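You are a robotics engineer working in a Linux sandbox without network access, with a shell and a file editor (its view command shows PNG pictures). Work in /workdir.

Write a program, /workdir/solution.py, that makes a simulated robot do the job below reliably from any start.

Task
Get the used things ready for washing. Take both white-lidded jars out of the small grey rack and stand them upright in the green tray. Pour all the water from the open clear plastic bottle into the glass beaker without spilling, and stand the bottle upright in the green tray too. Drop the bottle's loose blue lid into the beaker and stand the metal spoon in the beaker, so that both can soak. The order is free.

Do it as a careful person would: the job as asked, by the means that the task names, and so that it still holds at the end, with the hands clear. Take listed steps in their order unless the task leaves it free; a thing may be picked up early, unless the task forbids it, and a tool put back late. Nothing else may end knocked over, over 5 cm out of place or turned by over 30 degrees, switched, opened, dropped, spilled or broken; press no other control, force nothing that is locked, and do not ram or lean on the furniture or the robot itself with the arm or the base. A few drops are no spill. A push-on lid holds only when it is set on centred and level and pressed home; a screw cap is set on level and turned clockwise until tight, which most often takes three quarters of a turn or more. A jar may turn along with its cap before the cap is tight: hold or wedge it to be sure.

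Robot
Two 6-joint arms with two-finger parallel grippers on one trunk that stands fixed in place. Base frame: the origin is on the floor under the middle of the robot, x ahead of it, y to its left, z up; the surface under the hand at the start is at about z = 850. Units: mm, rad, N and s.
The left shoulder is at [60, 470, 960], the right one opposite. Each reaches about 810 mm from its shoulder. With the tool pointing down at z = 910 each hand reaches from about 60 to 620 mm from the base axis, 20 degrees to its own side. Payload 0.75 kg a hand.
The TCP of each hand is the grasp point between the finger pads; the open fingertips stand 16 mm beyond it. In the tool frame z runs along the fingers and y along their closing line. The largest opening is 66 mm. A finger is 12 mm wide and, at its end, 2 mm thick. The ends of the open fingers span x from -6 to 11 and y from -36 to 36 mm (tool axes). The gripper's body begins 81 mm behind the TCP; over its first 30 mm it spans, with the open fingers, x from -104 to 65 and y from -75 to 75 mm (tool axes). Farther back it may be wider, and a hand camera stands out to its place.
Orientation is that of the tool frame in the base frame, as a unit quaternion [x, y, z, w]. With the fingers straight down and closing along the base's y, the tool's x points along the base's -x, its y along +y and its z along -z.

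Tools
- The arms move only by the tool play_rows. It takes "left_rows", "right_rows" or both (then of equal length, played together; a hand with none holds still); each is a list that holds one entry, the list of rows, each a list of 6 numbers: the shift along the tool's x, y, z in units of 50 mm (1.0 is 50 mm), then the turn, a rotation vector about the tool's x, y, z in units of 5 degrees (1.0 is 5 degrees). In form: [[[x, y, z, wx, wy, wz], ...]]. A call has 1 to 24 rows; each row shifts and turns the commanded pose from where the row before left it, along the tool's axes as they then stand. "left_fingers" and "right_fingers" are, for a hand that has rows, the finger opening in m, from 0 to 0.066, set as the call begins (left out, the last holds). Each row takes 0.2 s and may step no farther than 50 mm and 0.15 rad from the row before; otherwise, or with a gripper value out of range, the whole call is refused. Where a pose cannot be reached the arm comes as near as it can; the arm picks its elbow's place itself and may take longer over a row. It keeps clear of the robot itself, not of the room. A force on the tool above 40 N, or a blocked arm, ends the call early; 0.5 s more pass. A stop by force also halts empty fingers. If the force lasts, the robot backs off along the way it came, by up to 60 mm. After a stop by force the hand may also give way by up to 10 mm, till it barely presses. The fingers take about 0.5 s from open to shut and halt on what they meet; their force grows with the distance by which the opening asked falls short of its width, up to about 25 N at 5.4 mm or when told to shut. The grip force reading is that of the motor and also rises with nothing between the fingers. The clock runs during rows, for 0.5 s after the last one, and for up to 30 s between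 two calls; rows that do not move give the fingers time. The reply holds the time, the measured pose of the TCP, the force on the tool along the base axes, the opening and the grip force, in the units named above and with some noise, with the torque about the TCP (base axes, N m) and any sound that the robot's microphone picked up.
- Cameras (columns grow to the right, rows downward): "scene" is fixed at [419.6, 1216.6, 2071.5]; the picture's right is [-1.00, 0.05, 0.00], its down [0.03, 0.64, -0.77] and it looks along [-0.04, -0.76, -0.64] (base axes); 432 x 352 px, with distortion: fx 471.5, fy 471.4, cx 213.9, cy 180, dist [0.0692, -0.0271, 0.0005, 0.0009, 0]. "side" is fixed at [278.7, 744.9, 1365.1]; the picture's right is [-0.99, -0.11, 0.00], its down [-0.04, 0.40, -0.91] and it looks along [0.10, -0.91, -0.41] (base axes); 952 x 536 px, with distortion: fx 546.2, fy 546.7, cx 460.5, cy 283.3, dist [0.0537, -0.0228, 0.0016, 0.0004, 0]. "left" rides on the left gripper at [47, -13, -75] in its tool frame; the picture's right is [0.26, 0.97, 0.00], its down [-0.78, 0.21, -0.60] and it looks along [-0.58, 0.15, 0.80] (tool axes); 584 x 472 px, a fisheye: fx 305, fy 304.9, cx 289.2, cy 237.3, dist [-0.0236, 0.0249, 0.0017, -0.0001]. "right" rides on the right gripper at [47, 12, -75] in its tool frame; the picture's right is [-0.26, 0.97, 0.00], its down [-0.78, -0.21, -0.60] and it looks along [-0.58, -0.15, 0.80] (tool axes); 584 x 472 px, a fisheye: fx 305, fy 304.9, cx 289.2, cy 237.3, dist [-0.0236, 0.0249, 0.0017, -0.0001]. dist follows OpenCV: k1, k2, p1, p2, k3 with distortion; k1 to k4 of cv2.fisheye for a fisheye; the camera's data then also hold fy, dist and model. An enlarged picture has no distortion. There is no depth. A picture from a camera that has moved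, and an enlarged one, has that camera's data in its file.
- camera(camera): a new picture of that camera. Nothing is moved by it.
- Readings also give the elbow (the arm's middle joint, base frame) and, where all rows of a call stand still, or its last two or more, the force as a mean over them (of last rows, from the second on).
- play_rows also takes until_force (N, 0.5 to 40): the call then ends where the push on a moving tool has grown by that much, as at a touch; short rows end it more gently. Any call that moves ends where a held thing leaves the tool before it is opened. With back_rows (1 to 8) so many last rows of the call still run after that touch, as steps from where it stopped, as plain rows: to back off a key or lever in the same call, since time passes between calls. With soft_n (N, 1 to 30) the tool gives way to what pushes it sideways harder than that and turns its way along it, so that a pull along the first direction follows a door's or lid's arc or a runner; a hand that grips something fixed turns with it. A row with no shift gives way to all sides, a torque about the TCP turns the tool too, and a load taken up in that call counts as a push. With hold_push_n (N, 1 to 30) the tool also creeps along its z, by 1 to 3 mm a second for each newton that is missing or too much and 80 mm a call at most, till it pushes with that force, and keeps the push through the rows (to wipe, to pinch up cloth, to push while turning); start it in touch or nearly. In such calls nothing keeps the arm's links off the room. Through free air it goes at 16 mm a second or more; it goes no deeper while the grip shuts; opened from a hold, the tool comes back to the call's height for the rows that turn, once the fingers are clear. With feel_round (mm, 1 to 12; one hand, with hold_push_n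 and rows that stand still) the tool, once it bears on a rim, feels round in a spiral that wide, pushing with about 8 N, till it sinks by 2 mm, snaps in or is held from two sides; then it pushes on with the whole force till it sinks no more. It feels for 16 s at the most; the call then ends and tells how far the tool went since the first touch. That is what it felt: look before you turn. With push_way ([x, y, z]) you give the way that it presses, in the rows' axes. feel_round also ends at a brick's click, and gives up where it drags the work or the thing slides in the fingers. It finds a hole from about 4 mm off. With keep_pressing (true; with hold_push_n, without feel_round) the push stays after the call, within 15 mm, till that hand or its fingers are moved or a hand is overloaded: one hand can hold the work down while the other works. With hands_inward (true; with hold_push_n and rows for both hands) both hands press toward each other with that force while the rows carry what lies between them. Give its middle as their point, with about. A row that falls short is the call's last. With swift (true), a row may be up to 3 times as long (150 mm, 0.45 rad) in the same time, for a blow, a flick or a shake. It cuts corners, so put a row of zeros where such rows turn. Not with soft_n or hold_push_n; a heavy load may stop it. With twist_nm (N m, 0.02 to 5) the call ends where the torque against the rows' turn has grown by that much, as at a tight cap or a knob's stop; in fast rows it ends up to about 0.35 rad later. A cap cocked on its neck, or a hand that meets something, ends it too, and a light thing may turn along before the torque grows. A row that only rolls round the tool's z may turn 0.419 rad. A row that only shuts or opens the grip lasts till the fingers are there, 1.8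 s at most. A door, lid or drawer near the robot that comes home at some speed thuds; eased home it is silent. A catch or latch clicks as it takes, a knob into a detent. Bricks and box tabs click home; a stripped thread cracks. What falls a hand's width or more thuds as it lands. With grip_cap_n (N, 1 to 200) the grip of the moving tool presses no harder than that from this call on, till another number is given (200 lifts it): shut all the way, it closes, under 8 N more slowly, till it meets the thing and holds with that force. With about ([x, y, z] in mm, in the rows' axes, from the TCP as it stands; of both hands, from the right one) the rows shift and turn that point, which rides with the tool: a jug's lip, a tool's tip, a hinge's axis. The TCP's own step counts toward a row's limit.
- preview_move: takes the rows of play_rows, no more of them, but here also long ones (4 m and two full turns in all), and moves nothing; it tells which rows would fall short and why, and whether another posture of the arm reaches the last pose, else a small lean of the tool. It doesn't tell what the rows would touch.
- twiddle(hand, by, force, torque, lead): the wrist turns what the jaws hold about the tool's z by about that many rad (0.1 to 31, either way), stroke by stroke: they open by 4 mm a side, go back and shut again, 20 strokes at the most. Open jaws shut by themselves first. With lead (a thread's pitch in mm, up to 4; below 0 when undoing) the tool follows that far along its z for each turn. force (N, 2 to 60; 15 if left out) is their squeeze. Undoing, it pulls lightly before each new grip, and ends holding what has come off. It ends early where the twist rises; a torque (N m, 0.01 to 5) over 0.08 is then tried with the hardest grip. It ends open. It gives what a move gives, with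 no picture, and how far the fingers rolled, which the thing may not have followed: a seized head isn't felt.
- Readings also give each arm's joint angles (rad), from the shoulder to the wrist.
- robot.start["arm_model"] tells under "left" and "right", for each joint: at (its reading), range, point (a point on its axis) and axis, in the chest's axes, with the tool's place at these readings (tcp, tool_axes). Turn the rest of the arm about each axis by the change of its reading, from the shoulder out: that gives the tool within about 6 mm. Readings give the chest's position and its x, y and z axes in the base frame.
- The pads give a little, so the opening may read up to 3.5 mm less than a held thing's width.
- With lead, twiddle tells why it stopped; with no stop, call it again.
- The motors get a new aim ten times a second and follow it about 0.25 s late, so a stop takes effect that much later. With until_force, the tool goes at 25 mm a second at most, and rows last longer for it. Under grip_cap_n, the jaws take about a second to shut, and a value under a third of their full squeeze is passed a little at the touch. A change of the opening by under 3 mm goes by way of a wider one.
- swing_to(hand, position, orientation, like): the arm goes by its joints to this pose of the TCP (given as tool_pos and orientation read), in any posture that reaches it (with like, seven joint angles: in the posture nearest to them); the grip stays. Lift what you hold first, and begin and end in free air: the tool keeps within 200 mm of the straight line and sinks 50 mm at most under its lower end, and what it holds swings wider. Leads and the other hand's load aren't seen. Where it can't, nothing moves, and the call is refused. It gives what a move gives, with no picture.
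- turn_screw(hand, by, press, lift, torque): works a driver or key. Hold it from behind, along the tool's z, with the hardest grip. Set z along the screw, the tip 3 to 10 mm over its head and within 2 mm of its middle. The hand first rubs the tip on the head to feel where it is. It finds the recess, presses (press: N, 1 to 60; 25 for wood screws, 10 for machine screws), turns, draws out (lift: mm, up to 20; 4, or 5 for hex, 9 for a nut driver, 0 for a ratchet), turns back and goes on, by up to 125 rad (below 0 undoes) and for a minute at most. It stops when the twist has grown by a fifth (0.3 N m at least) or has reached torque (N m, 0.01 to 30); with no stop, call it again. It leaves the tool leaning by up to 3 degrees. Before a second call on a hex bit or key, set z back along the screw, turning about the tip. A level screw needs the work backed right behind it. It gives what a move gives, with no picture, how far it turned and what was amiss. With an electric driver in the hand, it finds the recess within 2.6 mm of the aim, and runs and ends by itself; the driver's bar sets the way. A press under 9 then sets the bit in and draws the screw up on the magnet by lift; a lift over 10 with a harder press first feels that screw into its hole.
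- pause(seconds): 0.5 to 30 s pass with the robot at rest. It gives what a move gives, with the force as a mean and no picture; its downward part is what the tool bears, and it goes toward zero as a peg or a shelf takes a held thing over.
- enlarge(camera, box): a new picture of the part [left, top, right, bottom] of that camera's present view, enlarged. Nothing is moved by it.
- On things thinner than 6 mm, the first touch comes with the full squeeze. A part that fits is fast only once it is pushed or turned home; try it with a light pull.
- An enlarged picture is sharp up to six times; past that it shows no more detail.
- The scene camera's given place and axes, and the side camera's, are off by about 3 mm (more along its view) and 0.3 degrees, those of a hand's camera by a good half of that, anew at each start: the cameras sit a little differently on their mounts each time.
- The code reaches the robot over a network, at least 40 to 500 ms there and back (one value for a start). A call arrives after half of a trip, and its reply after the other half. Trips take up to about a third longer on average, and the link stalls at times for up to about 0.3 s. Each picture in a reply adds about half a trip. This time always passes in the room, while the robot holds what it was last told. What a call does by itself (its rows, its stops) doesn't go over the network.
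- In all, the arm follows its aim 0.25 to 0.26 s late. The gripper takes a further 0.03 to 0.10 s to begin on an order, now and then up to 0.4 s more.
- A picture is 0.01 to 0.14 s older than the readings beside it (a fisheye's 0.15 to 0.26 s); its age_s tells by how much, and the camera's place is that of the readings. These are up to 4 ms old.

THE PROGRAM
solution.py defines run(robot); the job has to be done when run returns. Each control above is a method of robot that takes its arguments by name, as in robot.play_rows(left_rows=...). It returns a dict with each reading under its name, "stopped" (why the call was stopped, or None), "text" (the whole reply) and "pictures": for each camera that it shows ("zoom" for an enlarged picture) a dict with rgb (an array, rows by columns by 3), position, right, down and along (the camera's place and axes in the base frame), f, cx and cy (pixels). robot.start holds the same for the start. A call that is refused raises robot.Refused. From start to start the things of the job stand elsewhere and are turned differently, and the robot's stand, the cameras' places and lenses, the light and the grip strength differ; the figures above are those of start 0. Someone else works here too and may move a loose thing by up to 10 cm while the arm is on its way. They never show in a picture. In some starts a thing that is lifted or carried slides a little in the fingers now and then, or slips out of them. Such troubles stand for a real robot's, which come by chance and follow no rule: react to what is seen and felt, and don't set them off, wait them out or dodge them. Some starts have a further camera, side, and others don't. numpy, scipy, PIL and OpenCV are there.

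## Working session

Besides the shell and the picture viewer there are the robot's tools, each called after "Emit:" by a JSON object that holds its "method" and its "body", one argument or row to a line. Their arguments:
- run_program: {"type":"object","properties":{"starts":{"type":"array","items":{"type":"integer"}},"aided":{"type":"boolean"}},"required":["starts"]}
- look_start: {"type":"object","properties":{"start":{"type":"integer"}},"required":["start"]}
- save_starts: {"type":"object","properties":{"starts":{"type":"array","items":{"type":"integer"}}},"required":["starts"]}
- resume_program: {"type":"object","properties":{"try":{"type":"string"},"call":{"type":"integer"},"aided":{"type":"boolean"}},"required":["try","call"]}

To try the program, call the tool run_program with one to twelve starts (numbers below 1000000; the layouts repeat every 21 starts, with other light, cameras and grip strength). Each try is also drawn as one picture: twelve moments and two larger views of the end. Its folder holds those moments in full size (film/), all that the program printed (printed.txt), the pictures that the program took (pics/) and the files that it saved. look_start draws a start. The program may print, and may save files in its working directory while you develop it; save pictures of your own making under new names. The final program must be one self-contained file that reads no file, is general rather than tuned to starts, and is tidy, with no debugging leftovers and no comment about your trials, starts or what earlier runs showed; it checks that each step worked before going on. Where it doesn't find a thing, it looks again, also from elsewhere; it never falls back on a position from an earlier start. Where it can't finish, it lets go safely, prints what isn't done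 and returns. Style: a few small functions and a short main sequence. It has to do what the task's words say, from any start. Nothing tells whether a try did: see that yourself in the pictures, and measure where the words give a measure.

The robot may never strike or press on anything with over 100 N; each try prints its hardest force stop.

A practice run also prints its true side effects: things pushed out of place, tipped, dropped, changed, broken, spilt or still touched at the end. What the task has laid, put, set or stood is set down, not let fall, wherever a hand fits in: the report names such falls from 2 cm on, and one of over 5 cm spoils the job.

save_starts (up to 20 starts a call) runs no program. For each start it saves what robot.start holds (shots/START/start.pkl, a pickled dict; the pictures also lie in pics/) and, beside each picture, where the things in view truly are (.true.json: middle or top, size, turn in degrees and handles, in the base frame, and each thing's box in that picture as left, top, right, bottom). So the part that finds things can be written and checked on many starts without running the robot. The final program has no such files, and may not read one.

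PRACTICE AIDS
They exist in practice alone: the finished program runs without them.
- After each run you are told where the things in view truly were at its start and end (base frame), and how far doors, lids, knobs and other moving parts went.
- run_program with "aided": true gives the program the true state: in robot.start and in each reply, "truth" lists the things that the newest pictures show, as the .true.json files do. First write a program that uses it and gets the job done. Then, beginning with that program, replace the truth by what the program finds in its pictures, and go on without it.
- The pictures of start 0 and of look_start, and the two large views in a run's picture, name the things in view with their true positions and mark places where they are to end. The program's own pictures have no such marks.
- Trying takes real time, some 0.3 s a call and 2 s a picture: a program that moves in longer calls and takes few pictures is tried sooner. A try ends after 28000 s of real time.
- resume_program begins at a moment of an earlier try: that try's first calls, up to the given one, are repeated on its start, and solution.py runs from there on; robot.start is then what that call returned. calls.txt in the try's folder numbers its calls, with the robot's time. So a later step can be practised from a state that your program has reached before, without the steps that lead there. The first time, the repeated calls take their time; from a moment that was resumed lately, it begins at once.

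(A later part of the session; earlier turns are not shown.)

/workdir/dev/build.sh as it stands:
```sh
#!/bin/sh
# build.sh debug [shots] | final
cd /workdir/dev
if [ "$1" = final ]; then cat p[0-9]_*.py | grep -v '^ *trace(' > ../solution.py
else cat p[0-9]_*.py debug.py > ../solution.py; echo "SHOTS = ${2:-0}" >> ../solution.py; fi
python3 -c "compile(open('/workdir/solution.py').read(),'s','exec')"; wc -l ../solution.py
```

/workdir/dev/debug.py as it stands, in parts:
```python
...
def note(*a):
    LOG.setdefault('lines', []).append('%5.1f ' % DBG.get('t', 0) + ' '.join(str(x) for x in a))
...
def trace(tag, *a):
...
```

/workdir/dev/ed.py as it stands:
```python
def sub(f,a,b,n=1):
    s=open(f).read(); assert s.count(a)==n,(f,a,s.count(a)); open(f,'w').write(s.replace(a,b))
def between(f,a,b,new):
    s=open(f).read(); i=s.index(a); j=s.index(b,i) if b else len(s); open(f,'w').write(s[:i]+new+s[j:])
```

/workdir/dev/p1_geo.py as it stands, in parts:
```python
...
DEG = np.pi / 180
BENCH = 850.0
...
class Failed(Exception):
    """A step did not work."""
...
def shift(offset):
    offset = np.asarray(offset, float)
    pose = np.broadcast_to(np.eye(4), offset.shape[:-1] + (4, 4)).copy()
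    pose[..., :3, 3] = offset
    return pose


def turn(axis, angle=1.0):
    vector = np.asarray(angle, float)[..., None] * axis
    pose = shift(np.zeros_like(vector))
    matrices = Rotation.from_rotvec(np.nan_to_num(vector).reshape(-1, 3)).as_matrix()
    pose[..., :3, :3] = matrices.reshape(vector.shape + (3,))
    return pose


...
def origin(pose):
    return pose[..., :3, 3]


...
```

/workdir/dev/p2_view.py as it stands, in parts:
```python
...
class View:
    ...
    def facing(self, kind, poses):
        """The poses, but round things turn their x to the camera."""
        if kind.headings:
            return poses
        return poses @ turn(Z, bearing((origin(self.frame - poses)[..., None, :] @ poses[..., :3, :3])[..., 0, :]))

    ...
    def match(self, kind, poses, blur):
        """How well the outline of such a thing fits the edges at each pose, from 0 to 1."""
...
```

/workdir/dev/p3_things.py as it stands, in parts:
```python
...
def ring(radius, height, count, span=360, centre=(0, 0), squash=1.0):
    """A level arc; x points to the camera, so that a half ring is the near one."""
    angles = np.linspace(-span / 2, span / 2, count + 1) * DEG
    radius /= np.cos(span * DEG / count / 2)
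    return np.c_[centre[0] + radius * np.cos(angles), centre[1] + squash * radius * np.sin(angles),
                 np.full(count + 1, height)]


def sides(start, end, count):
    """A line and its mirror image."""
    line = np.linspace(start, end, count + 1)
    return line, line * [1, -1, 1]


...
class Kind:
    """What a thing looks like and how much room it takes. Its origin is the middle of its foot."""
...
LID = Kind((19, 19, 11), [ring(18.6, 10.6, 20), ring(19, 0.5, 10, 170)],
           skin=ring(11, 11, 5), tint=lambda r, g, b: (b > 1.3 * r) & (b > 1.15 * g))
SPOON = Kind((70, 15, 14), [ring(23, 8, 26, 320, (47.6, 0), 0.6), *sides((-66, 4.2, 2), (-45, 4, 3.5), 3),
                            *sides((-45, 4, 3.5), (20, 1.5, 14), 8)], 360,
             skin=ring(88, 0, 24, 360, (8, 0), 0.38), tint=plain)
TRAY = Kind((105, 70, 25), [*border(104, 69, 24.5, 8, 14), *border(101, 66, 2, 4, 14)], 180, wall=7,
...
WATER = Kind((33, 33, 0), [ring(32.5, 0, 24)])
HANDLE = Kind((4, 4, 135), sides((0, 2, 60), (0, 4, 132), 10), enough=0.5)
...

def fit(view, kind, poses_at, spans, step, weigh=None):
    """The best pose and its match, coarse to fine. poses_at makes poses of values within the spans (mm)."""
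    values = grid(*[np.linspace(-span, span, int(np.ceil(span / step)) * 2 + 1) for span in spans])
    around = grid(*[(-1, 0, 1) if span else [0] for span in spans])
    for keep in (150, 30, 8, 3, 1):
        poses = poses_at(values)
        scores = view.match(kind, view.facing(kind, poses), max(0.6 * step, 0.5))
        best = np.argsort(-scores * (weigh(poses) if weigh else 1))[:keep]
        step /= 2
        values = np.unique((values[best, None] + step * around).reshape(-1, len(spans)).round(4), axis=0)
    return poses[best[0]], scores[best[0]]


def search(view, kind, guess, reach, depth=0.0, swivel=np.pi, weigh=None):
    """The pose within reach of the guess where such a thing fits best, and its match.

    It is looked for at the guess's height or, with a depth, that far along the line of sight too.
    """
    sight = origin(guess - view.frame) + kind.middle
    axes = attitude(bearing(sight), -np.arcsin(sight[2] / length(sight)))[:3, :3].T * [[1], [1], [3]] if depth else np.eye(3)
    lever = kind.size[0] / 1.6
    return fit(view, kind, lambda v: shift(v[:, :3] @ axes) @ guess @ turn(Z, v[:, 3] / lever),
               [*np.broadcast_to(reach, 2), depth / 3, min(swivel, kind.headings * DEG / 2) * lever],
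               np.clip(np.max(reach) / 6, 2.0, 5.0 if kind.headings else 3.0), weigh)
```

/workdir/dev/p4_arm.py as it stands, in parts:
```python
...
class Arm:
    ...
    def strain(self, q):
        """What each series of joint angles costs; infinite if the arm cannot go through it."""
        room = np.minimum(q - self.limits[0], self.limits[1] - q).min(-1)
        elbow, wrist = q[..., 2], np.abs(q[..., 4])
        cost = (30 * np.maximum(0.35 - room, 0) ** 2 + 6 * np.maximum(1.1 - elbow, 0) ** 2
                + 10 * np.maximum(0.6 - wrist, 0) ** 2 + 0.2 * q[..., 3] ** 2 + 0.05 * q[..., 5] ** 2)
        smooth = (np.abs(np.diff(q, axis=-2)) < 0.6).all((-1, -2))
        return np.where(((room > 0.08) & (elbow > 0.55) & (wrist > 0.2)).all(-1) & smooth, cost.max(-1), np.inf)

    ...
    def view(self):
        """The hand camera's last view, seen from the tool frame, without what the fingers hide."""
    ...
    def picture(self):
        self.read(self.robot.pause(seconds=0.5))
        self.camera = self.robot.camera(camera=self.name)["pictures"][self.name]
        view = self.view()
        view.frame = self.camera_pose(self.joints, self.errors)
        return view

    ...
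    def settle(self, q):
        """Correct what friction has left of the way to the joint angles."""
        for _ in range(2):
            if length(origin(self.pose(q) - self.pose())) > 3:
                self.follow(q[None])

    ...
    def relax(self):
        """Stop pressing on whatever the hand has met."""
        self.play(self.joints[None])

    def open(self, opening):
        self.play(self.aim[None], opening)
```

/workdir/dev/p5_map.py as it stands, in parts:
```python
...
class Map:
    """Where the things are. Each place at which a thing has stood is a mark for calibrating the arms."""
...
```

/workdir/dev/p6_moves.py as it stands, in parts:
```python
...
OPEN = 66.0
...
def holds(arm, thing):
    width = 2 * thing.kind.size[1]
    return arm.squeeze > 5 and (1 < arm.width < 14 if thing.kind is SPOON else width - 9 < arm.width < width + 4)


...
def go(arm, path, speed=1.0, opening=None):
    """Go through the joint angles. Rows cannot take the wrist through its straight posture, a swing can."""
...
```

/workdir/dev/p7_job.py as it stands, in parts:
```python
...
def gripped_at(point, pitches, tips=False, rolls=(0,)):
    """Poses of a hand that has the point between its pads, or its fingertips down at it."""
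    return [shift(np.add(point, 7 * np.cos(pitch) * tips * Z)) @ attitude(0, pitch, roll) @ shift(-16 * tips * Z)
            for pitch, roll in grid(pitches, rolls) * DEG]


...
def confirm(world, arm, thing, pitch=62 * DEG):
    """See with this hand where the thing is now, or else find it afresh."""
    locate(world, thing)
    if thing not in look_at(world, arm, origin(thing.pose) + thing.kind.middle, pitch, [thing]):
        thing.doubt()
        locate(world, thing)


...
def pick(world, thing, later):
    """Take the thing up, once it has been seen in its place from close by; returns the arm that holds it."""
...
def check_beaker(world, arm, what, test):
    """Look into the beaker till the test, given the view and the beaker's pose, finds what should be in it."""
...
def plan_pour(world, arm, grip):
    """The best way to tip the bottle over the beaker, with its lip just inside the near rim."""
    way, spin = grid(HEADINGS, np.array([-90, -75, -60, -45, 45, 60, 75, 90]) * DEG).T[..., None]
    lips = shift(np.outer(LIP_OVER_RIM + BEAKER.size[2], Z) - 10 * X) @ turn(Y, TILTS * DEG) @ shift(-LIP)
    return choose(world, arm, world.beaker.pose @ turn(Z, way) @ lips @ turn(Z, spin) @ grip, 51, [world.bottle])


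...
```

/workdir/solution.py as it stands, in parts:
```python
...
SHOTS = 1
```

```bash
cd /workdir/dev; cat p7_job.py
```

```text
# ------------------------------------------------------------------------------ pick and place

def gripped_at(point, pitches, tips=False, rolls=(0,)):
    """Poses of a hand that has the point between its pads, or its fingertips down at it."""
    return [shift(np.add(point, 7 * np.cos(pitch) * tips * Z)) @ attitude(0, pitch, roll) @ shift(-16 * tips * Z)
            for pitch, roll in grid(pitches, rolls) * DEG]


GRIPS = {JAR: gripped_at((0, 0, 46), (28, 40, 52, 66, 80)),
         BOTTLE: gripped_at((0, 0, 42), (25, 32, 40)) + gripped_at((0, 0, 52), [20]),
         LID: gripped_at((0, 0, 0), (90, 75, 60), tips=True),
         SPOON: gripped_at((-34, 0, -2), (45, 58, 70, 82), tips=True, rolls=(0, 180))
         + gripped_at((-46, 0, -2), (78, 90), tips=True, rolls=(0, 180))}
GRIPS[EMPTY_BOTTLE] = GRIPS[BOTTLE]
HAND_OVER = 12.0        # what it costs to pass a thing on by way of the bench


def nearest_arm(world, point):
    return min(world.arms, key=lambda arm: length(arm.shoulder - point))


def locate(world, thing):
    """Find the thing if its place is not known: with the scene camera, then with the hands."""
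    if world.holder(thing):
        return
    if thing.pose is None:
        take_over(world, None)
        world.survey()
    for point in grid((370, 560), (190, 10, -170, -350), [BENCH]):
        if thing.pose is None:
            arm = nearest_arm(world, point)
            prepare(world, arm)
            look_at(world, arm, point, 70 * DEG)
            world.seek(thing, world.view, point, 130, 4)
    if thing.pose is None:
        raise Failed(f"the {thing.name} is not to be seen")


def confirm(world, arm, thing, pitch=62 * DEG):
    """See with this hand where the thing is now, or else find it afresh."""
    locate(world, thing)
    if thing not in look_at(world, arm, origin(thing.pose) + thing.kind.middle, pitch, [thing]):
        thing.doubt()
        locate(world, thing)


def ways_to_take(world, thing):
    """Each arm's best approach for each grip, with that grip. The spoon turns as askew fingers shut."""
    if world.holder(thing):
        return [(Move(world.holder(thing), cost=0), world.holder(thing).grip)]
    poses, cost = spun(thing.pose), 0
    if thing.kind is SPOON:
        skews = np.array([0, -12, 12]) * DEG
        poses, cost = thing.pose @ shift(-40 * X) @ turn(Z, skews) @ shift(40 * X), 12 * np.abs(skews)
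    ways = [(choose(world, arm, approaches(poses, grip), OPEN, [thing], np.inf if arm.held else cost), grip)
            for arm in world.arms for grip in GRIPS[thing.kind]]
    return sorted(ways, key=lambda way: way[0].cost)


def plan_pick(world, thing, later):
    """The approach and the grip that cost least, together with what is to be done with the thing later."""
    least, best = np.inf, None
    for move, grip in ways_to_take(world, thing):
        cost = move.cost + later(move.arm, grip) if move.cost < least else np.inf
        if cost < least:
            least, best = cost, (move, grip)
    if not best:
        if thing.pose is not None:
            thing.doubt()
        raise Failed(f"there is no way to take the {thing.name}")
    trace('plan', thing, least, *best)
    return best


def grasp(thing, move, grip):
    """Make the approach, shut the fingers on the thing and lift it."""
    arm, path = move.arm, move.path()
    go(arm, path[:4], 0.5, 36 if thing.kind is SPOON else min(2 * thing.kind.size[1] + 24, OPEN))
    trace('reach', thing, arm, path[3])
    if thing.kind in (LID, SPOON):
        arm.relax()
    else:
        arm.settle(path[3])
    arm.open(0)
    trace('grasp', thing, arm, path[3])
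    thing.pose = None
    if not holds(arm, thing):
        arm.open(OPEN)
        go(arm, path[2::-1], 0.5)
        raise Failed(f"the fingers missed the {thing.name}")
    arm.held, arm.grip = thing, grip
    go(arm, path[4:], 0.4)


def pick(world, thing, later):
    """Take the thing up, once it has been seen in its place from close by; returns the arm that holds it."""
    for _ in range(5):
        if not world.holder(thing):
            locate(world, thing)
            prepare(world, plan_pick(world, thing, later)[0].arm)
            locate(world, thing)
            (move, grip), planned = plan_pick(world, thing, later), thing.pose
            take_over(world, move.arm)
            travel(world, move.arm, move.path()[0])
            if thing not in world.look(move.arm):
                confirm(world, move.arm, thing, 80 * DEG)
            if thing.moved(planned) < 12:
                move.poses = thing.pose @ inverse(planned) @ move.poses
                travel(world, move.arm, move.path()[0])
                grasp(thing, move, grip)
        if world.holder(thing):
            return world.holder(thing)
    raise Failed(f"the {thing.name} is not where it is seen from afar")


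def carry(world, arm, target, plan):
    """Bring what the hand holds to the start of the planned move; plan again if the target has moved."""
    confirm(world, arm, target)
    for tries in range(4):
        move, planned = plan(arm, arm.grip), target.pose
        travel(world, arm, move.path()[0])
        world.look(arm)
        if not tries and world.glance(target) > 10:
            confirm(world, arm, target)
        elif target.moved(planned) < 7:
            return move
    raise Failed(f"the {target.name} does not stay in place")


def release(move):
    """Lower what the hand holds by the move, let go of it and draw back."""
    arm, path = move.arm, move.path()
    go(arm, path[:3], 0.33)
    trace({'lid': 'drop', 'spoon': 'dip'}.get(arm.held.name, 'stand'), arm.held, arm, path[2])
    arm.relax()
    arm.held = None
    arm.open(min(arm.width + 18, OPEN))
    go(arm, path[3:], 0.45)
    arm.open(OPEN)


def plan_stand(world, arm, grip, thing, spots, cost=0.0):
    """The best way to stand the thing on one of the spots, pressing it down a little."""
    cost = cost + crowding(world.gaps(spots[:, None] + thing.kind.hull, 8, thing, world.tray)[:, 1:])
    free = cost < np.inf
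    if not free.any():
        return Move(arm)
    moves = deliveries(spun(shift(spots[free] - 4 * Z)), grip)
    return choose(world, arm, moves, 2 * thing.kind.size[1] + 14, [thing], np.repeat(cost[free], len(HEADINGS)))


def plan_bench(world, arm):
    """The best way to stand what the arm holds on the open bench, in good reach of the other arm."""
    spots = grid(np.arange(330, 540, 35), np.arange(-280, 290, 35), [BENCH])
    if world.tray.pose is not None:
        spots = spots[world.tray.margin(spots) < -60]
    cost = np.abs(length(spots - arm.shoulder * [1, -1, 1]) - 520) / 40
    return plan_stand(world, arm, arm.grip, arm.held, spots, cost)


def stand(world, move):
    """Set what the hand holds down by the move, and see that it stands."""
    arm, thing = move.arm, move.arm.held
    release(move)
    world.put(thing, shift(4 * Z) @ move.poses[2] @ inverse(arm.grip), 4)
    if thing not in world.look(arm):
        confirm(world, arm, thing, 80 * DEG)


def put_aside(world, arm):
    """Set down on the bench what the hand still holds."""
    if arm.held:
        move = plan_bench(world, arm)
        travel(world, arm, move.path()[0])
        stand(world, move)


# -------------------------------------------------------------------------------------- tray

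def tray_spots(world, thing, count):
    long, wide = TRAY.size[:2] - TRAY.wall - thing.kind.size[0] - 14
    return placed(world.tray.pose, grid(np.linspace(-long, long, 2 * count - 1), np.linspace(-wide, wide, count), [4]))


def allot(world, first):
    """The spot, in the tray's frame, where the first thing leaves the best room for those that follow."""
    choices = []
    for thing in [first] + [jar for jar in world.standing(first) if jar.kind is JAR and not jar.done]:
        ways, options = ways_to_take(world, thing), []
        for spot in tray_spots(world, thing, 3):
            cost, move = min(((min(take.cost, HAND_OVER), plan_stand(world, take.arm, grip, thing, spot[None]))
                              for take, grip in ways), key=lambda pair: pair[0] + pair[1].cost)
            hand = move.arm.body(move.path(), OPEN - 14)[0].reshape(-1, 3) if move.cost < np.inf else spot
            options.append((min(cost + move.cost, 50), Thing(thing.name, thing.kind, shift(spot)),
                            np.vstack([hand, spot + thing.kind.hull * 1.4])))
        choices.append(options)

    def total(choice):
        return sum(option[0] for option in choice) + sum(
            min(crowding(one[1].distance(other[2]).min(keepdims=True)), 50) for one, other in combinations(choice, 2))

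    return origin(inverse(world.tray.pose) @ min(product(*choices), key=total)[0][1].pose)


def plan_tray(world, arm, grip, thing, spot):
    """The best way to stand the thing in the tray, near its allotted spot."""
    spots = tray_spots(world, thing, 5)
    return plan_stand(world, arm, grip, thing, spots, length(spots - placed(world.tray.pose, spot[None])) / 4)


def in_tray(world, thing):
    locate(world, world.tray)
    locate(world, thing)
    thing.done = not world.holder(thing) and world.tray.margin(origin(thing.pose)) > thing.kind.size[0]
    return thing.done


def stand_in_tray(world, thing):
    """Stand the thing in the tray; the other arm takes it over from the bench if that one reaches better."""
    def plan(arm, grip):
        move = plan_tray(world, arm, grip, thing, spot)
        trace('tray', move.cost, spot)
        return move if move.cost < patience else plan_bench(world, arm)

    for patience in (HAND_OVER, 3 * HAND_OVER, 100):
        if in_tray(world, thing):
            return
        spot = allot(world, thing)
        arm = pick(world, thing, lambda arm, grip: min(plan_tray(world, arm, grip, thing, spot).cost, patience))
        stand(world, carry(world, arm, world.tray, plan))
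    if not in_tray(world, thing):
        raise Failed(f"no arm gets the {thing.name} to the tray")


def check_in_tray(world, thing):
    """See that the thing still stands in the tray, and stand it there again if not."""
    take_over(world, None)
    if thing.done and not world.glance(thing) < 10:
        thing.done = False
        confirm(world, nearest_arm(world, origin(thing.pose)), thing, 80 * DEG)
        stand_in_tray(world, thing)


# ------------------------------------------------------------------------------------ beaker

LIP = np.array([16.3, 0, 94])
TILTS = np.linspace(0, 135, 19)
LIP_OVER_RIM = np.interp(TILTS, (0, 30, 45, 60, 75, 90, 110), (118, 96, 70, 50, 35, 26, 21))


def check_beaker(world, arm, what, test):
    """Look into the beaker till the test, given the view and the beaker's pose, finds what should be in it."""
    for pitch in (80, 62, 95):
        confirm(world, arm, world.beaker, pitch * DEG)
        if test(world.view, world.beaker.pose):
            return
    raise Failed(f"the {what} is not seen in the beaker")


def water_risen(view, beaker):
    surface = fit(view, WATER, lambda values: beaker @ shift(values + 42 * Z), (1, 1, 26), 2.0)[0]
    trace('  water', surface[2, 3] - BENCH)
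    return surface[2, 3] > BENCH + 40


def lid_afloat(view, beaker):
    trace('  lid', fit(view, LID, lambda values: beaker @ shift(values + 26 * Z), (14, 14, 24), 3.0)[1])
    return fit(view, LID, lambda values: beaker @ shift(values + 26 * Z), (14, 14, 24), 3.0)[1] > 0.25


def handle_rises(view, beaker):
    def leaning(values):
        return beaker @ shift(values[:, :2] @ [X, Y]) @ turn(values[:, 2:] @ [X, Y] / 100)

    trace('  handle', fit(view, HANDLE, leaning, (16, 16, 35, 35), 4.0)[1])
    return fit(view, HANDLE, leaning, (16, 16, 35, 35), 4.0)[1] > HANDLE.enough


def plan_pour(world, arm, grip):
    """The best way to tip the bottle over the beaker, with its lip just inside the near rim."""
    way, spin = grid(HEADINGS, np.array([-90, -75, -60, -45, 45, 60, 75, 90]) * DEG).T[..., None]
    lips = shift(np.outer(LIP_OVER_RIM + BEAKER.size[2], Z) - 10 * X) @ turn(Y, TILTS * DEG) @ shift(-LIP)
    return choose(world, arm, world.beaker.pose @ turn(Z, way) @ lips @ turn(Z, spin) @ grip, 51, [world.bottle])


def pour(world, bottle):
    """Empty the bottle into the beaker, in one go so that no water runs down its side."""
    for thing in (world.tray, world.beaker, bottle):
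        locate(world, thing)
    spot = allot(world, bottle)
    arm = pick(world, bottle, lambda arm, grip: plan_pour(world, arm, grip).cost
               + min(plan_tray(world, arm, grip, bottle, spot).cost, HAND_OVER))
    path = carry(world, arm, world.beaker, partial(plan_pour, world)).path()
    go(arm, path[TILTS < 65], 0.7)
    trace('pour', bottle, arm, path[8])
    go(arm, path[TILTS > 65], 0.6)
    world.robot.pause(seconds=3)
    trace('pour', bottle, arm, path[18])
    go(arm, path[::-1], 0.8)
    bottle.kind = EMPTY_BOTTLE
    check_beaker(world, arm, "poured water", water_risen)


def plan_drop(world, arm, grip):
    """The best way to hold the lid just over the beaker's mouth."""
    moves = deliveries(spun(shift((BEAKER.size[2] + 4) * Z) @ world.beaker.pose), grip)
    return choose(world, arm, moves, 54, [world.lid])


def plan_dip(world, arm, grip):
    """The best way to lower the spoon, bowl first, to the bottom of the beaker, and to draw back from it."""
    heading, lean = grid(HEADINGS, np.array([-10, 0, 10]) * DEG).T
    spoons = world.beaker.pose @ shift(56 * Z) @ turn(Z, heading) @ turn(Y, np.pi / 2 + lean) @ shift([-25, 0, -7])
    down = spoons[:, None] @ shift(np.outer([-115, -55, 0], X)) @ grip
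    moves = np.concatenate([down, down[:, -1:] @ shift(np.outer([-35, -70], Z))], 1)
    return choose(world, arm, moves, 24, [world.spoon], 3 * np.abs(lean))


def put_in_beaker(world, thing, plan):
    locate(world, world.beaker)
    arm = pick(world, thing, lambda arm, grip: plan(world, arm, grip).cost)
    release(carry(world, arm, world.beaker, partial(plan, world)))
    return arm


def drop_in_beaker(world, lid):
    check_beaker(world, put_in_beaker(world, lid, plan_drop), "lid", lid_afloat)
    lid.done = True


def stand_in_beaker(world, spoon):
    locate(world, spoon)
    world.beaker.kind = BEAKER
    arm = put_in_beaker(world, spoon, plan_dip)
    world.beaker.kind = BEAKER_WITH_SPOON
    check_beaker(world, arm, "spoon", handle_rises)
    spoon.done = True


# --------------------------------------------------------------------------------------- job

def recover(world):
    """After a mishap: forget what has left the fingers, and lift the hands off the bench."""
    for arm in world.arms:
        if not (arm.held and holds(arm, arm.held)):
            arm.held = None
            arm.open(OPEN)
        if arm.pose()[2, 3] < BENCH + 130:
            arm.follow(arm.joints[None] - [0, 0.17, 0, 0, 0, 0], 0.5)


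def succeeds(world, step, thing):
    """Do a step, and try again after a mishap."""
    for _ in range(4):
        try:
            step(world, thing)
            return True
        except (Failed, world.robot.Refused) as error:
            print(f"Trouble: {error}")
            trace('trouble')
            recover(world)
    return False


def attempt(world, task, step, thing):
    if not succeeds(world, step, thing):
        print(f"Not done: {task}")
        for arm in world.arms:
            succeeds(world, put_aside, arm)


def run(robot):
    world = Map(robot)
    trace('world', world)
    for arm in world.arms:
        arm.swing(arm.aim)
    for thing in world.things:
        attempt(world, f"find the {thing.name}", locate, thing)
    attempt(world, "pour the water into the beaker", pour, world.bottle)
    for thing in (world.bottle, *world.jars):
        attempt(world, f"stand the {thing.name} in the tray", stand_in_tray, thing)
    attempt(world, "drop the lid into the beaker", drop_in_beaker, world.lid)
    attempt(world, "stand the spoon in the beaker", stand_in_beaker, world.spoon)
    for thing in (world.bottle, *world.jars):
        attempt(world, f"keep the {thing.name} in the tray", check_in_tray, thing)
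    attempt(world, "move the hands clear", take_over, None)
```

```bash
cd /workdir/dev; cat debug.py; echo ------; cat t10.py; echo -----; cat t9.py; echo ----; cat pl.sh tr.sh ed.py; ls ../runs | tail -30
```

```text
# ---- practice only
import pickle, time, traceback
np.set_printoptions(suppress=True, linewidth=250, precision=1)
LOG = dict(events=[], calls=[]); DBG = {}
TN = {'tray': ['jar tray'], 'beaker': ['lab beaker'], 'lid': ['water bottle lid'], 'bottle': ['rinse water bottle'], 'spoon': ['powder spoon'],
      'first jar': ['slurry jar', 'sample jar'], 'second jar': ['slurry jar', 'sample jar']}
TRUE = {}
def note(*a):
    LOG.setdefault('lines', []).append('%5.1f ' % DBG.get('t', 0) + ' '.join(str(x) for x in a))
class Rec:
    def __init__(self, robot): self._r = robot; self.start = robot.start; self.Refused = robot.Refused; LOG['start'] = robot.start
    def __getattr__(self, name):
        def call(**k):
            r = getattr(self._r, name)(**k); DBG['t'] = r.get('t', DBG.get('t')); DBG['n'] = DBG.get('n', 0) + 1
            LOG['calls'].append((name, k, r))
            if 't' in r: DBG['last'] = r
            if r.get('stopped'): note('STOP call', DBG['n'], name, r['stopped'])
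            for line in r['text'].split('\n'):
                if 'sound' in line.lower() or 'heard' in line.lower(): note('SOUND', line[:200])
            for t in r.get('truth') or []:
                if t['name'] in sum(TN.values(), []) and t.get('centre', t.get('top'))[0] < 720:
                    c = np.array(t.get('centre', t.get('top')))
                    if t['name'] in TRUE and length((c - TRUE[t['name']][0])[:2]) > 2.5 and c[2] < 905: note('  TRUE moved call', DBG['n'], t['name'], TRUE[t['name']][0], '->', c, 'tilt', t.get('tilt'))
                    TRUE[t['name']] = c, t
            W = DBG.get('world')
            for arm in (W.arms if W and 't' in r else []):
                if arm.held:
                    q = np.delete(r[arm.name + '_joint angles'], 2); P = arm.pose(q) @ inverse(arm.grip); mid = placed(P, np.array([[0, 0, {'spoon': 7, 'lid': 5.5, 'bottle': 47}.get(arm.held.name, 24)]]))[0]
                    xs = [x for x in r.get('truth') or [] if x['name'] in TN[arm.held.name] and x['centre'][0] < 720]
                    if xs:
                        x = min(xs, key=lambda x: length(x['centre'] - mid)); d = (x['centre'] - DBG.get('off', 0) - mid) @ arm.pose(q)[:3, :3]; dt = x.get('tilt', 0) - np.arccos(P[2, 2].clip(-1, 1)) / DEG
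                        old = DBG.get('inhand')
                        if old is None or old[0] is not arm.held or length(d - old[1]) > 4 or abs(dt - old[2]) > 5:
                            note('     in hand', arm.held.name, 'call', DBG['n'], d, 'tilt off %.0f' % dt, 'w', r[arm.name + '_width'], 'z', x['centre'][2]); DBG['inhand'] = arm.held, d, dt
            return r
        return call
def trace(tag, *a):
    W = DBG.get('world')
    if tag == 'world': DBG['world'] = a[0]
    elif tag in ('  see', '  seek') and a[1] > -9:
        t, sc, P, view = a
        off = '' if t.pose is None else 'lat %.1f dep %.1f' % (length(np.cross(origin(P - view.frame), origin(t.pose - view.frame))) / view.away(P), view.away(P) - view.away(t.pose))
        note(tag, t.name, '%.2f' % sc, 'd%.0f' % view.away(P), off, origin(P) if tag == '  seek' else '')
        LOG['events'].append((tag, DBG['n'], t.name, sc, P, view.frame.copy()))
    elif tag == 'plan':
        t, cost, m, g = a; note('plan', t.name, m.arm.name, 'cost %.1f' % cost, 'pitch %.0f' % (np.arcsin(-g[2, 2]) / DEG), 'h %.0f' % g[2, 3], 'flip', m.flip)
    elif tag in ('reach', 'grasp', 'stand', 'pour', 'drop', 'dip'):
        t, arm, q = a; E = inverse(arm.pose(q)) @ arm.pose()
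        note(tag, t.name, 'call', DBG['n'], 'at', origin(arm.pose(q)), 'miss', origin(arm.pose() - arm.pose(q)), 'rot %.1f' % (length(rotation_vector(E)) / DEG), 'w', arm.width, 'F', DBG['last'][arm.name + '_contact_force'], 'q', q)
        LOG['events'].append((tag, DBG['n'], t.name, arm.name, arm.pose(), arm.grip))
        if tag == 'reach':
            v = arm.picture(); P, sc = search(v, t.kind, t.pose, 6, swivel=8 * DEG)
            note('  close', t.name, 'call', DBG['n'], '%.2f' % sc, 'shown %.2f' % v.shown(t.kind, t.pose)[0], origin(P - t.pose))
        if tag != 'reach' and SHOTS and 'side' in W.robot.start['pictures']:
            cam = W.robot.start['pictures']['side']; c = to_pixels(cam, placed(inverse(camera_frame(cam)), origin(arm.pose())[None] - 30 * Z))[0]
            h = 150 * cam['f'] / length(origin(arm.pose()) - cam['position']); c = np.clip(c, [h * 1.4, h * 0.8], np.array(cam['rgb'].shape[1::-1]) - [h * 1.4 + 1, h * 0.8 + 1])
            r = W.robot.enlarge(camera='side', box=[int(v) for v in (c[0] - h * 1.4, c[1] - h * 0.8, c[0] + h * 1.4, c[1] + h * 0.8)])
            LOG['events'].append(('shot', DBG['n'], tag + ' ' + t.name))
    else: note(tag, *a)
_look = Map.look
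def look(self, arm, *a, **k):
    note('look', arm.name, 'call', DBG['n'] + 2, origin(arm.pose()), 'held', arm.held and arm.held.name)
    out = _look(self, arm, *a, **k)
    LOG['events'].append(('look', DBG['n'], arm.name, self.view.frame.copy(), {t.name: t.pose for t in self.things}, arm.held and arm.held.name, arm.grip, [t.name for t in out]))
    offs = [TRUE[TN[t.name][0]][0][:2] - origin(t.pose)[:2] for t in self.standing() if t.name in ('tray', 'beaker', 'lid', 'bottle', 'spoon') and TN[t.name][0] in TRUE]
    if offs: DBG['off'] = np.r_[np.median(offs, 0), 0]
    note('  errors', arm.errors[:6] / DEG, arm.errors[6:])
    return out
Map.look = look
_run = run
_print = print
def print(*a): note('PRINT', *a); _print('%.0f' % DBG.get('t', 0), *a)
def run(robot):
    t0 = time.time()
    try: _run(Rec(robot))
    except Exception: _print(traceback.format_exc())
    _print('robot time %.0f, real %.0f, calls %d' % (DBG.get('t', 0), time.time() - t0, DBG['n']))
    open('trace.txt', 'w').write('\n'.join(LOG.get('lines', [])))
    pickle.dump(LOG, open('log.pkl', 'wb'))
------
# close look at the spoon before shutting
from tv import *
import re
class R: pass
K=Kind(SPOON.size,[ring(23, 8, 26, 320, (47.6, 0), 0.6), *sides((-66, 4.2, 2), (-45, 4, 3.5), 3),*sides((-45, 4, 3.5), (20, 1.5, 14), 8)],360)
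ims=[]
for run in sorted(glob.glob('/workdir/runs/%s*'%sys.argv[1])):
    L=pickle.load(open(run+'/log.pkl','rb')); R.start=L['start']
    for i,e in enumerate(L['events']):
        if e[0]=='reach' and e[2]=='spoon':
            look=[x for x in L['events'][:i] if x[0]=='look'][-1]; P0=look[4]['spoon']
            cam=list(L['calls'][e[1]+1][2]['pictures'].values())[0]
            arm=Arm(R,e[3]); arm.read(L['calls'][e[1]][2]); arm.camera=cam; v=arm.view(); v.frame=e[4]@arm.mount
            P,sc=search(v,K,P0,6,swivel=8*DEG); s2=search(v,SPOON,P0,6,swivel=8*DEG)[1]
            print(run[-11:],'%.2f %.2f'%(sc,s2),'shown %.2f'%v.shown(K,P0)[0],np.array([search(v,K,P0@shift([d,0,0]),6,swivel=8*DEG)[1] for d in (-90,-60,-30,30,60,90)])*100)
            im=cam['rgb'].copy(); paint(im,v,K,P,(255,0,0)); cv2.putText(im,run[-7:],(10,40),0,1.2,(255,255,0),2); ims.append(cv2.resize(im,None,fx=.6,fy=.6))
while len(ims)%4: ims.append(ims[0]*0)
cv2.imwrite('out.png',np.vstack([np.hstack(ims[i:i+4]) for i in range(0,len(ims),4)])[...,::-1])
-----
# spoon grips: feasibility over random places and headings
import t4; from t4 import *
import tv
rng=np.random.default_rng(int(sys.argv[1]))
def plan_dip2(world, arm, grip, tip=18):
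    heading, lean = grid(HEADINGS, np.array([-10, 0, 10]) * DEG).T
    spoons = world.beaker.pose @ shift((45+tip) * Z) @ turn(Z, heading) @ turn(Y, np.pi / 2 + lean) @ shift([-25, 0, -7])
    down = spoons[:, None] @ shift(np.outer([-110, -55, 0], X)) @ grip
    moves = np.concatenate([down, down[:, -1:] @ shift(np.outer([-35, -70], Z))], 1)
    return choose(world, arm, moves, 24, [world.spoon], 3 * np.abs(lean))
P=(45,56,67,78,90); XS=(-10,-20,-30)
W=world_of(5); a=W.arms[1]
for x in XS:
    print('dip',x,[[desc(W,plan_dip2(W,a,g),24,[W.spoon]) for g in gripped_at((x,0,-2),P,True,[r])] for r in (0,180)])
for s in range(int(sys.argv[1]),21,2):
    W=world_of(s); a=W.arms[1]
    for t in (W.bottle,*W.jars,W.lid): t.pose=None
    for k in range(2):
        if k: W.spoon.pose=shift([*rng.uniform(-40,60,2),0])@W.spoon.pose@turn(Z,rng.uniform(-3,3))
        skews = np.array([0, -12, 12]) * DEG
        poses=W.spoon.pose @ shift(-20 * X) @ turn(Z, skews) @ shift(20 * X)
        print(s,origin(W.spoon.pose)[:2].round(),'%4.0f'%(bearing(W.spoon.pose[:3,0])/DEG),*[' '.join('%4.1f'%min(choose(W,a,approaches(poses,g),36,[W.spoon],12*np.abs(skews)).cost for a in W.arms) for g in gripped_at((-20,0,-2),P,True,[r]))+' |' for r in (0,180)])
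----
(OMP_NUM_THREADS=1 python3 t4.py 0 1 2 3 4 5 6 7 8 9 10 > a.txt &  OMP_NUM_THREADS=1 python3 t4.py 11 12 13 14 15 16 17 18 19 20 > b.txt; wait); cat a.txt b.txt | sed 's/| lid[^|]*|/|/'
#!/bin/sh
# concise trace
for r in "$@"; do echo "== $r"; grep -v -e '   see ' -e '   errors' -e ' look ' -e 'trouble$' /workdir/runs/$r/trace.txt | awk '!s[$0]++' | sed -e 's/ q \[.*//' -e 's/  */ /g' | cut -c1-170; done
def sub(f,a,b,n=1):
    s=open(f).read(); assert s.count(a)==n,(f,a,s.count(a)); open(f,'w').write(s.replace(a,b))
def between(f,a,b,new):
    s=open(f).read(); i=s.index(a); j=s.index(b,i) if b else len(s); open(f,'w').write(s[:i]+new+s[j:])
010_start4
010_start5
010_start6
010_start7
010_start8
010_start9
011_start12
011_start13
011_start14
011_start15
011_start16
011_start17
011_start18
011_start19
011_start20
011_start21
011_start22
011_start8
012_start29
012_start30
012_start31
012_start32
012_start33
012_start34
012_start35
012_start36
012_start37
012_start38
012_start39
012_start40
```

```bash
cd /workdir/dev; mkdir -p old12; cp p*.py debug.py old12/; cat > /tmp/e1.py <<'EOF'
import sys; sys.path.insert(0,'/workdir/dev')
from ed import *
sub('p4_arm.py','6 * np.maximum(1.1 - elbow, 0) ** 2','12 * np.maximum(1.15 - elbow, 0) ** 2')
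sub('p4_arm.py','(elbow > 0.55)','(elbow > 0.75)')
sub('p7_job.py','''         SPOON: gripped_at((-34, 0, -2), (45, 58, 70, 82), tips=True, rolls=(0, 180))
         + gripped_at((-46, 0, -2), (78, 90), tips=True, rolls=(0, 180))}''',
'''         SPOON: [grip for x, pitch in ((-15, 45), (-16, 56), (-20, 67), (-26, 78), (-30, 90))
                 for grip in gripped_at((x, 0, -2), [pitch], tips=True, rolls=(0, 180))]}''')
sub('p7_job.py','shift(-40 * X) @ turn(Z, skews) @ shift(40 * X)','shift(-22 * X) @ turn(Z, skews) @ shift(22 * X)')
sub('p7_job.py','shift(56 * Z) @ turn(Z, heading)','shift(63 * Z) @ turn(Z, heading)')
sub('p7_job.py','[-115, -55, 0]','[-110, -55, 0]')
# close look
sub('p3_things.py','''SPOON = Kind((70, 15, 14), [ring(23, 8, 26, 320, (47.6, 0), 0.6), *sides((-66, 4.2, 2), (-45, 4, 3.5), 3),
                            *sides((-45, 4, 3.5), (20, 1.5, 14), 8)], 360,
             skin=ring(88, 0, 24, 360, (8, 0), 0.38), tint=plain)''',
'''STEEL = [ring(23, 8, 26, 320, (47.6, 0), 0.6), *sides((-66, 4.2, 2), (-45, 4, 3.5), 3),
         *sides((-45, 4, 3.5), (20, 1.5, 14), 8)]
SPOON = Kind((70, 15, 14), STEEL, 360, skin=ring(88, 0, 24, 360, (8, 0), 0.38), tint=plain)
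SPOON_CLOSE_UP = Kind(SPOON.size, STEEL, 360, enough=0.33)''')
sub('p3_things.py','def fit(view, kind, poses_at, spans, step, weigh=None):\n    """The best pose and its match, coarse to fine.',
 'def fit(views, kind, poses_at, spans, step, weigh=None):\n    """The best pose and its match in all views, coarse to fine.')
sub('p3_things.py','scores = view.match(kind, view.facing(kind, poses), max(0.6 * step, 0.5))',
 'scores = np.min([view.match(kind, view.facing(kind, poses), max(0.6 * step, 0.5)) for view in views], 0)')
sub('p3_things.py','return fit(view, kind, lambda','return fit([view], kind, lambda')
between('p7_job.py','def grasp(thing','def pick(','''def between_fingers(arm, thing):
    """Whether the thing is still in place. Only for the spoon does the grip's width not tell."""
    return thing.kind is not SPOON or (search(arm.picture(), SPOON_CLOSE_UP, thing.pose, 6, swivel=8 * DEG)[1]
                                       > SPOON_CLOSE_UP.enough)


def grasp(thing, move, grip):
    """Make the approach, shut the fingers on the thing and lift it."""
    arm, path = move.arm, move.path()
    go(arm, path[:4], 0.5, 36 if thing.kind is SPOON else min(2 * thing.kind.size[1] + 24, OPEN))
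    trace('reach', thing, arm, path[3])
    if thing.kind in (LID, SPOON):
        arm.relax()
    else:
        arm.settle(path[3])
    if between_fingers(arm, thing):
        arm.open(0)
    trace('grasp', thing, arm, path[3])
    thing.pose = None
    if not holds(arm, thing):
        arm.open(OPEN)
        go(arm, path[2::-1], 0.5)
        raise Failed(f"the fingers missed the {thing.name}")
    arm.held, arm.grip = thing, grip
    go(arm, path[4:], 0.4)


''')
between('p7_job.py','def check_beaker(','def plan_pour(','''def check_beaker(world, arm, what, test):
    """Look into the beaker till the test, given the views and the beaker's pose, finds what should be in it."""
    views = []
    for pitch in (80, 50, 95, 62):
        confirm(world, arm, world.beaker, pitch * DEG)
        views.append(world.view)
        if test(views, world.beaker.pose):
            return
    raise Failed(f"the {what} is not seen in the beaker")


def water_risen(views, beaker):
    surface = fit(views[-1:], WATER, lambda values: beaker @ shift(values + 42 * Z), (1, 1, 26), 2.0)[0]
    trace('  water', surface[2, 3] - BENCH)
    return surface[2, 3] > BENCH + 40


def lid_afloat(views, beaker):
    score = fit(views[-1:], LID, lambda values: beaker @ shift(values + 26 * Z), (14, 14, 24), 3.0)[1]
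    trace('  lid', score)
    return score > 0.25


def handle_rises(views, beaker):
    """It takes two views to tell a handle that rises from one that lies behind the beaker."""
    def leaning(values):
        return beaker @ shift(values[:, :2] @ [X, Y]) @ turn(values[:, 2:] @ [X, Y] / 100)

    trace('  handle', [round(fit(v, HANDLE, leaning, (16, 16, 35, 35), 4.0)[1], 2) for v in (views[-1:], views[-2:])])
    return len(views) > 1 and fit(views[-2:], HANDLE, leaning, (16, 16, 35, 35), 4.0)[1] > HANDLE.enough


''')
sub('debug.py',"v = arm.picture(); P, sc = search(v, t.kind, t.pose, 6, swivel=8 * DEG)","v = arm.picture(); P, sc = search(v, SPOON_CLOSE_UP if t.kind is SPOON else t.kind, t.pose, 6, swivel=8 * DEG)")
EOF
python3 /tmp/e1.py; grep -n "fit(" *.py | grep -v '^p[0-9]' | cut -c1-120; sh pl.sh
```

```text
t6.py:16:            P,sc=fit(v,kind,at,(16,20,16),2.0,lambda u,_: 1-length(u)/150)
t6.py:17:            P1,sc1=fit(v,kind,at,(2,2,2),1.0)
t7.py:17:            P,sw=fit(v,WATER,lambda u: B@shift(u+[0,0,42]),(1,1,26),2.0)
t7.py:18:            Q,sl=fit(v,LID,lambda u: B@shift(u+[0,0,26]),(14,14,24),3.0)
t7.py:19:            H,sh=fit(v,HANDLE,lambda u: B@shift(u[:,:2]@[X,Y])@turn(u[:,2:]@[X,Y]/100),(16,16,35,35),4.0)
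t8.py:13:            P,sc=fit(v,K,at,(10,10,6),2.0)
0 | bot r p20 [1F spoo60] pour[2 beak14] [2 tray19][58  0] | fir l p40 [1 rack21] [2 tray17][-32  30] | sec l p52 [1 rack20] [1 tray25][-32 -30] | spo r p56 [5 stan24] [2 beak16] 5s
1 | bot r p40 [1 sw24] pour[2 beak18] [1 beak25][29  0] | fir l p40 [1 rack21] [2 beak18][-65   0] | sec l p80 [1 rack20] [INF] | spo r p56 [5 cruc31] [2 beak16] 4s
2 | bot r p25 [1 beak57] pour[2 beak15] [INF] | fir l p52 [1 rack20] [1 beak33][32  0] | sec l p66 [1 rack20] [1 firs21][-32 -30] | spo r p56 [5 stan57] [3 beak13] 4s
3 | bot r p20 [1F pane37] pour[2 beak14] [10 beak11][-58  11] | fir l p52 [1 rack20] [2 tray15][ 32 -30] | sec l p66 [1 rack20] [1 bott20][32 30] | spo r p56 [5 pane20] [2 beak16] 5s
4 | bot r p40 [1 beak45] pour[2 beak18] [2 tray16][58  0] | fir l p40 [1 rack21] [2 tray15][-32  30] | sec l p52 [1 rack20] [1 tray23][-32 -30] | spo r p90 [5 beak23] [4 beak11] 4s
5 | bot r p20 [2F pane21] pour[2 beak14] [6 pane14][58 23] | fir l p40 [1 rack21] [1 bott20][-32  30] | sec l p52 [1 rack20] [1 tray24][  0 -30] | spo r p78 [5 stan88] [3 beak15] 5s
6 | bot r p40 [1 cell37] pour[2 beak18] [1 tray20][58  0] | fir l p40 [1 rack21] [3 tray11][-65  30] | sec l p40 [1 rack21] [1 tray22][-32 -30] | spo r p78 [5 stan46] [3 beak15] 4s
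7 | bot r p40 [1 beak26] pour[2 beak18] [2 tray19][58  0] | fir l p40 [1 rack21] [2 tray15][-32  30] | sec r p52 [1 rack20] [1 tray24][-32 -30] | spo r p45 [5 cruc26] [2 beak16] 5s
8 | bot r p20 [1 beak25] pour[2 beak14] [2 tray16][-58  23] | fir l p40 [1 rack21] [2 tray16][ 32 -30] | sec l p52 [1 rack20] [1 bott22][32 30] | spo r p67 [5 beak66] [3 beak15] 5s
9 | bot l p20 [1 beak24] pour[3 beak14] [3 tray15][58 23] | fir l p66 [1 rack20] [1 tray23][  0 -30] | sec l p66 [1 rack20] [1 tray24][-65   0] | spo r p78 [5 stan56] [3 beak15] 5s
10 | bot r p40 [1 beak32] pour[2 beak18] [1 tray21][58  0] | fir l p52 [1 rack20] [3 tray11][-65  30] | sec l p52 [1 rack20] [1 tray23][-32 -30] | spo r p78 [5 stan28] [2 beak15] 5s
11 | bot r p20 [1F pane24] pour[3 beak14] [2F tray15][58 23] | fir r p40 [5 seco7] [2 tray18][-32  30] | sec r p66 [1 rack20] [0 bott24][  0 -30] | spo r p90 [6 cruc17] [4 beak11] 6s
12 | bot r p40 [1 pane26] pour[2 beak18] [INF] | fir l p52 [1 rack20] [1 tray29][32  0] | sec l p66 [1 rack20] [1 firs29][-32   0] | spo r p78 [5 stan39] [3 beak15] 5s
13 | bot r p40 [1 pane25] pour[2 beak18] [2 tray14][-58   0] | fir l p40 [1 rack21] [1 tray21][32  0] | sec l p80 [1 rack20] [INF] | spo r p56 [5 stan38] [2 beak16] 3s
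14 | bot r p20 [1F spoo21] pour[2 beak14] [4 tray16][-58  23] | fir l p40 [1 rack21] [3 tray17][ 32 -30] | sec l p52 [1 rack20] [1 tray21][32 30] | spo r p56 [5 stan49] [2 beak16] 4s
15 | bot r p20 [1 beak33] pour[3 beak13] [4 tray18][ 58 -23] | fir l p52 [1 rack20] [2 tray12][-65  30] | sec l p52 [1 rack20] [1 tray19][-32 -30] | spo r p56 [5 pane43] [3 beak13] 4s
16 | bot r p20 [1 cruc31] pour[3 beak14] [2 tray17][ 58 -23] | fir l p40 [1 rack21] [2 tray14][-32  30] | sec l p52 [1 rack20] [2 tray22][-32 -30] | spo r p78 [5 stan51] [3 beak15] 5s
17 | bot r p20 [1 pane32] pour[3 beak14] [3 tray18][-29  23] | fir l p40 [1 rack21] [3 tray12][ 65 -30] | sec r p40 [1 rack21] [4 tray12][65 30] | spo r p78 [5 sw38] [3 beak15] 3s
18 | bot r p20 [1 pane38] pour[2 beak14] [3 tray17][ 58 -23] | fir l p40 [1 rack21] [2 tray15][-32  30] | sec l p52 [1 rack20] [2 tray18][-32 -30] | spo r p56 [5 cruc33] [2 beak16] 4s
19 | bot r p40 [1 tray26] pour[2 beak18] [1 tray24][-29   0] | fir l p40 [1 rack21] [1 tray20][65  0] | sec l p80 [1 rack20] [INF] | spo r p45 [5 cruc37] [2 beak16] 4s
20 | bot r p40 [1 tray36] pour[2 beak18] [2 tray17][ 0 23] | fir l p40 [1 rack21] [2 tray19][-65   0] | sec r p40 [1 rack21] [2 tray18][65  0] | spo r p78 [5 beak26] [3 beak15] 5s
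```

```bash
cd /workdir/dev; cat > /tmp/e2.py <<'EOF'
import sys; sys.path.insert(0,'/workdir/dev')
from ed import *
between('debug.py',"        if tag == 'reach':\n","        if tag != 'reach' and SHOTS","")
sub('debug.py',"_look = Map.look","""_search = search
def search(view, kind, *a, **k):
    out = _search(view, kind, *a, **k)
    if kind is SPOON_CLOSE_UP: note('  close call', DBG['n'], '%.2f' % out[1], origin(out[0] - a[0]))
    return out
_look = Map.look""")
EOF
python3 /tmp/e2.py; ./build.sh debug 0
```

```text
1315 ../solution.py
```

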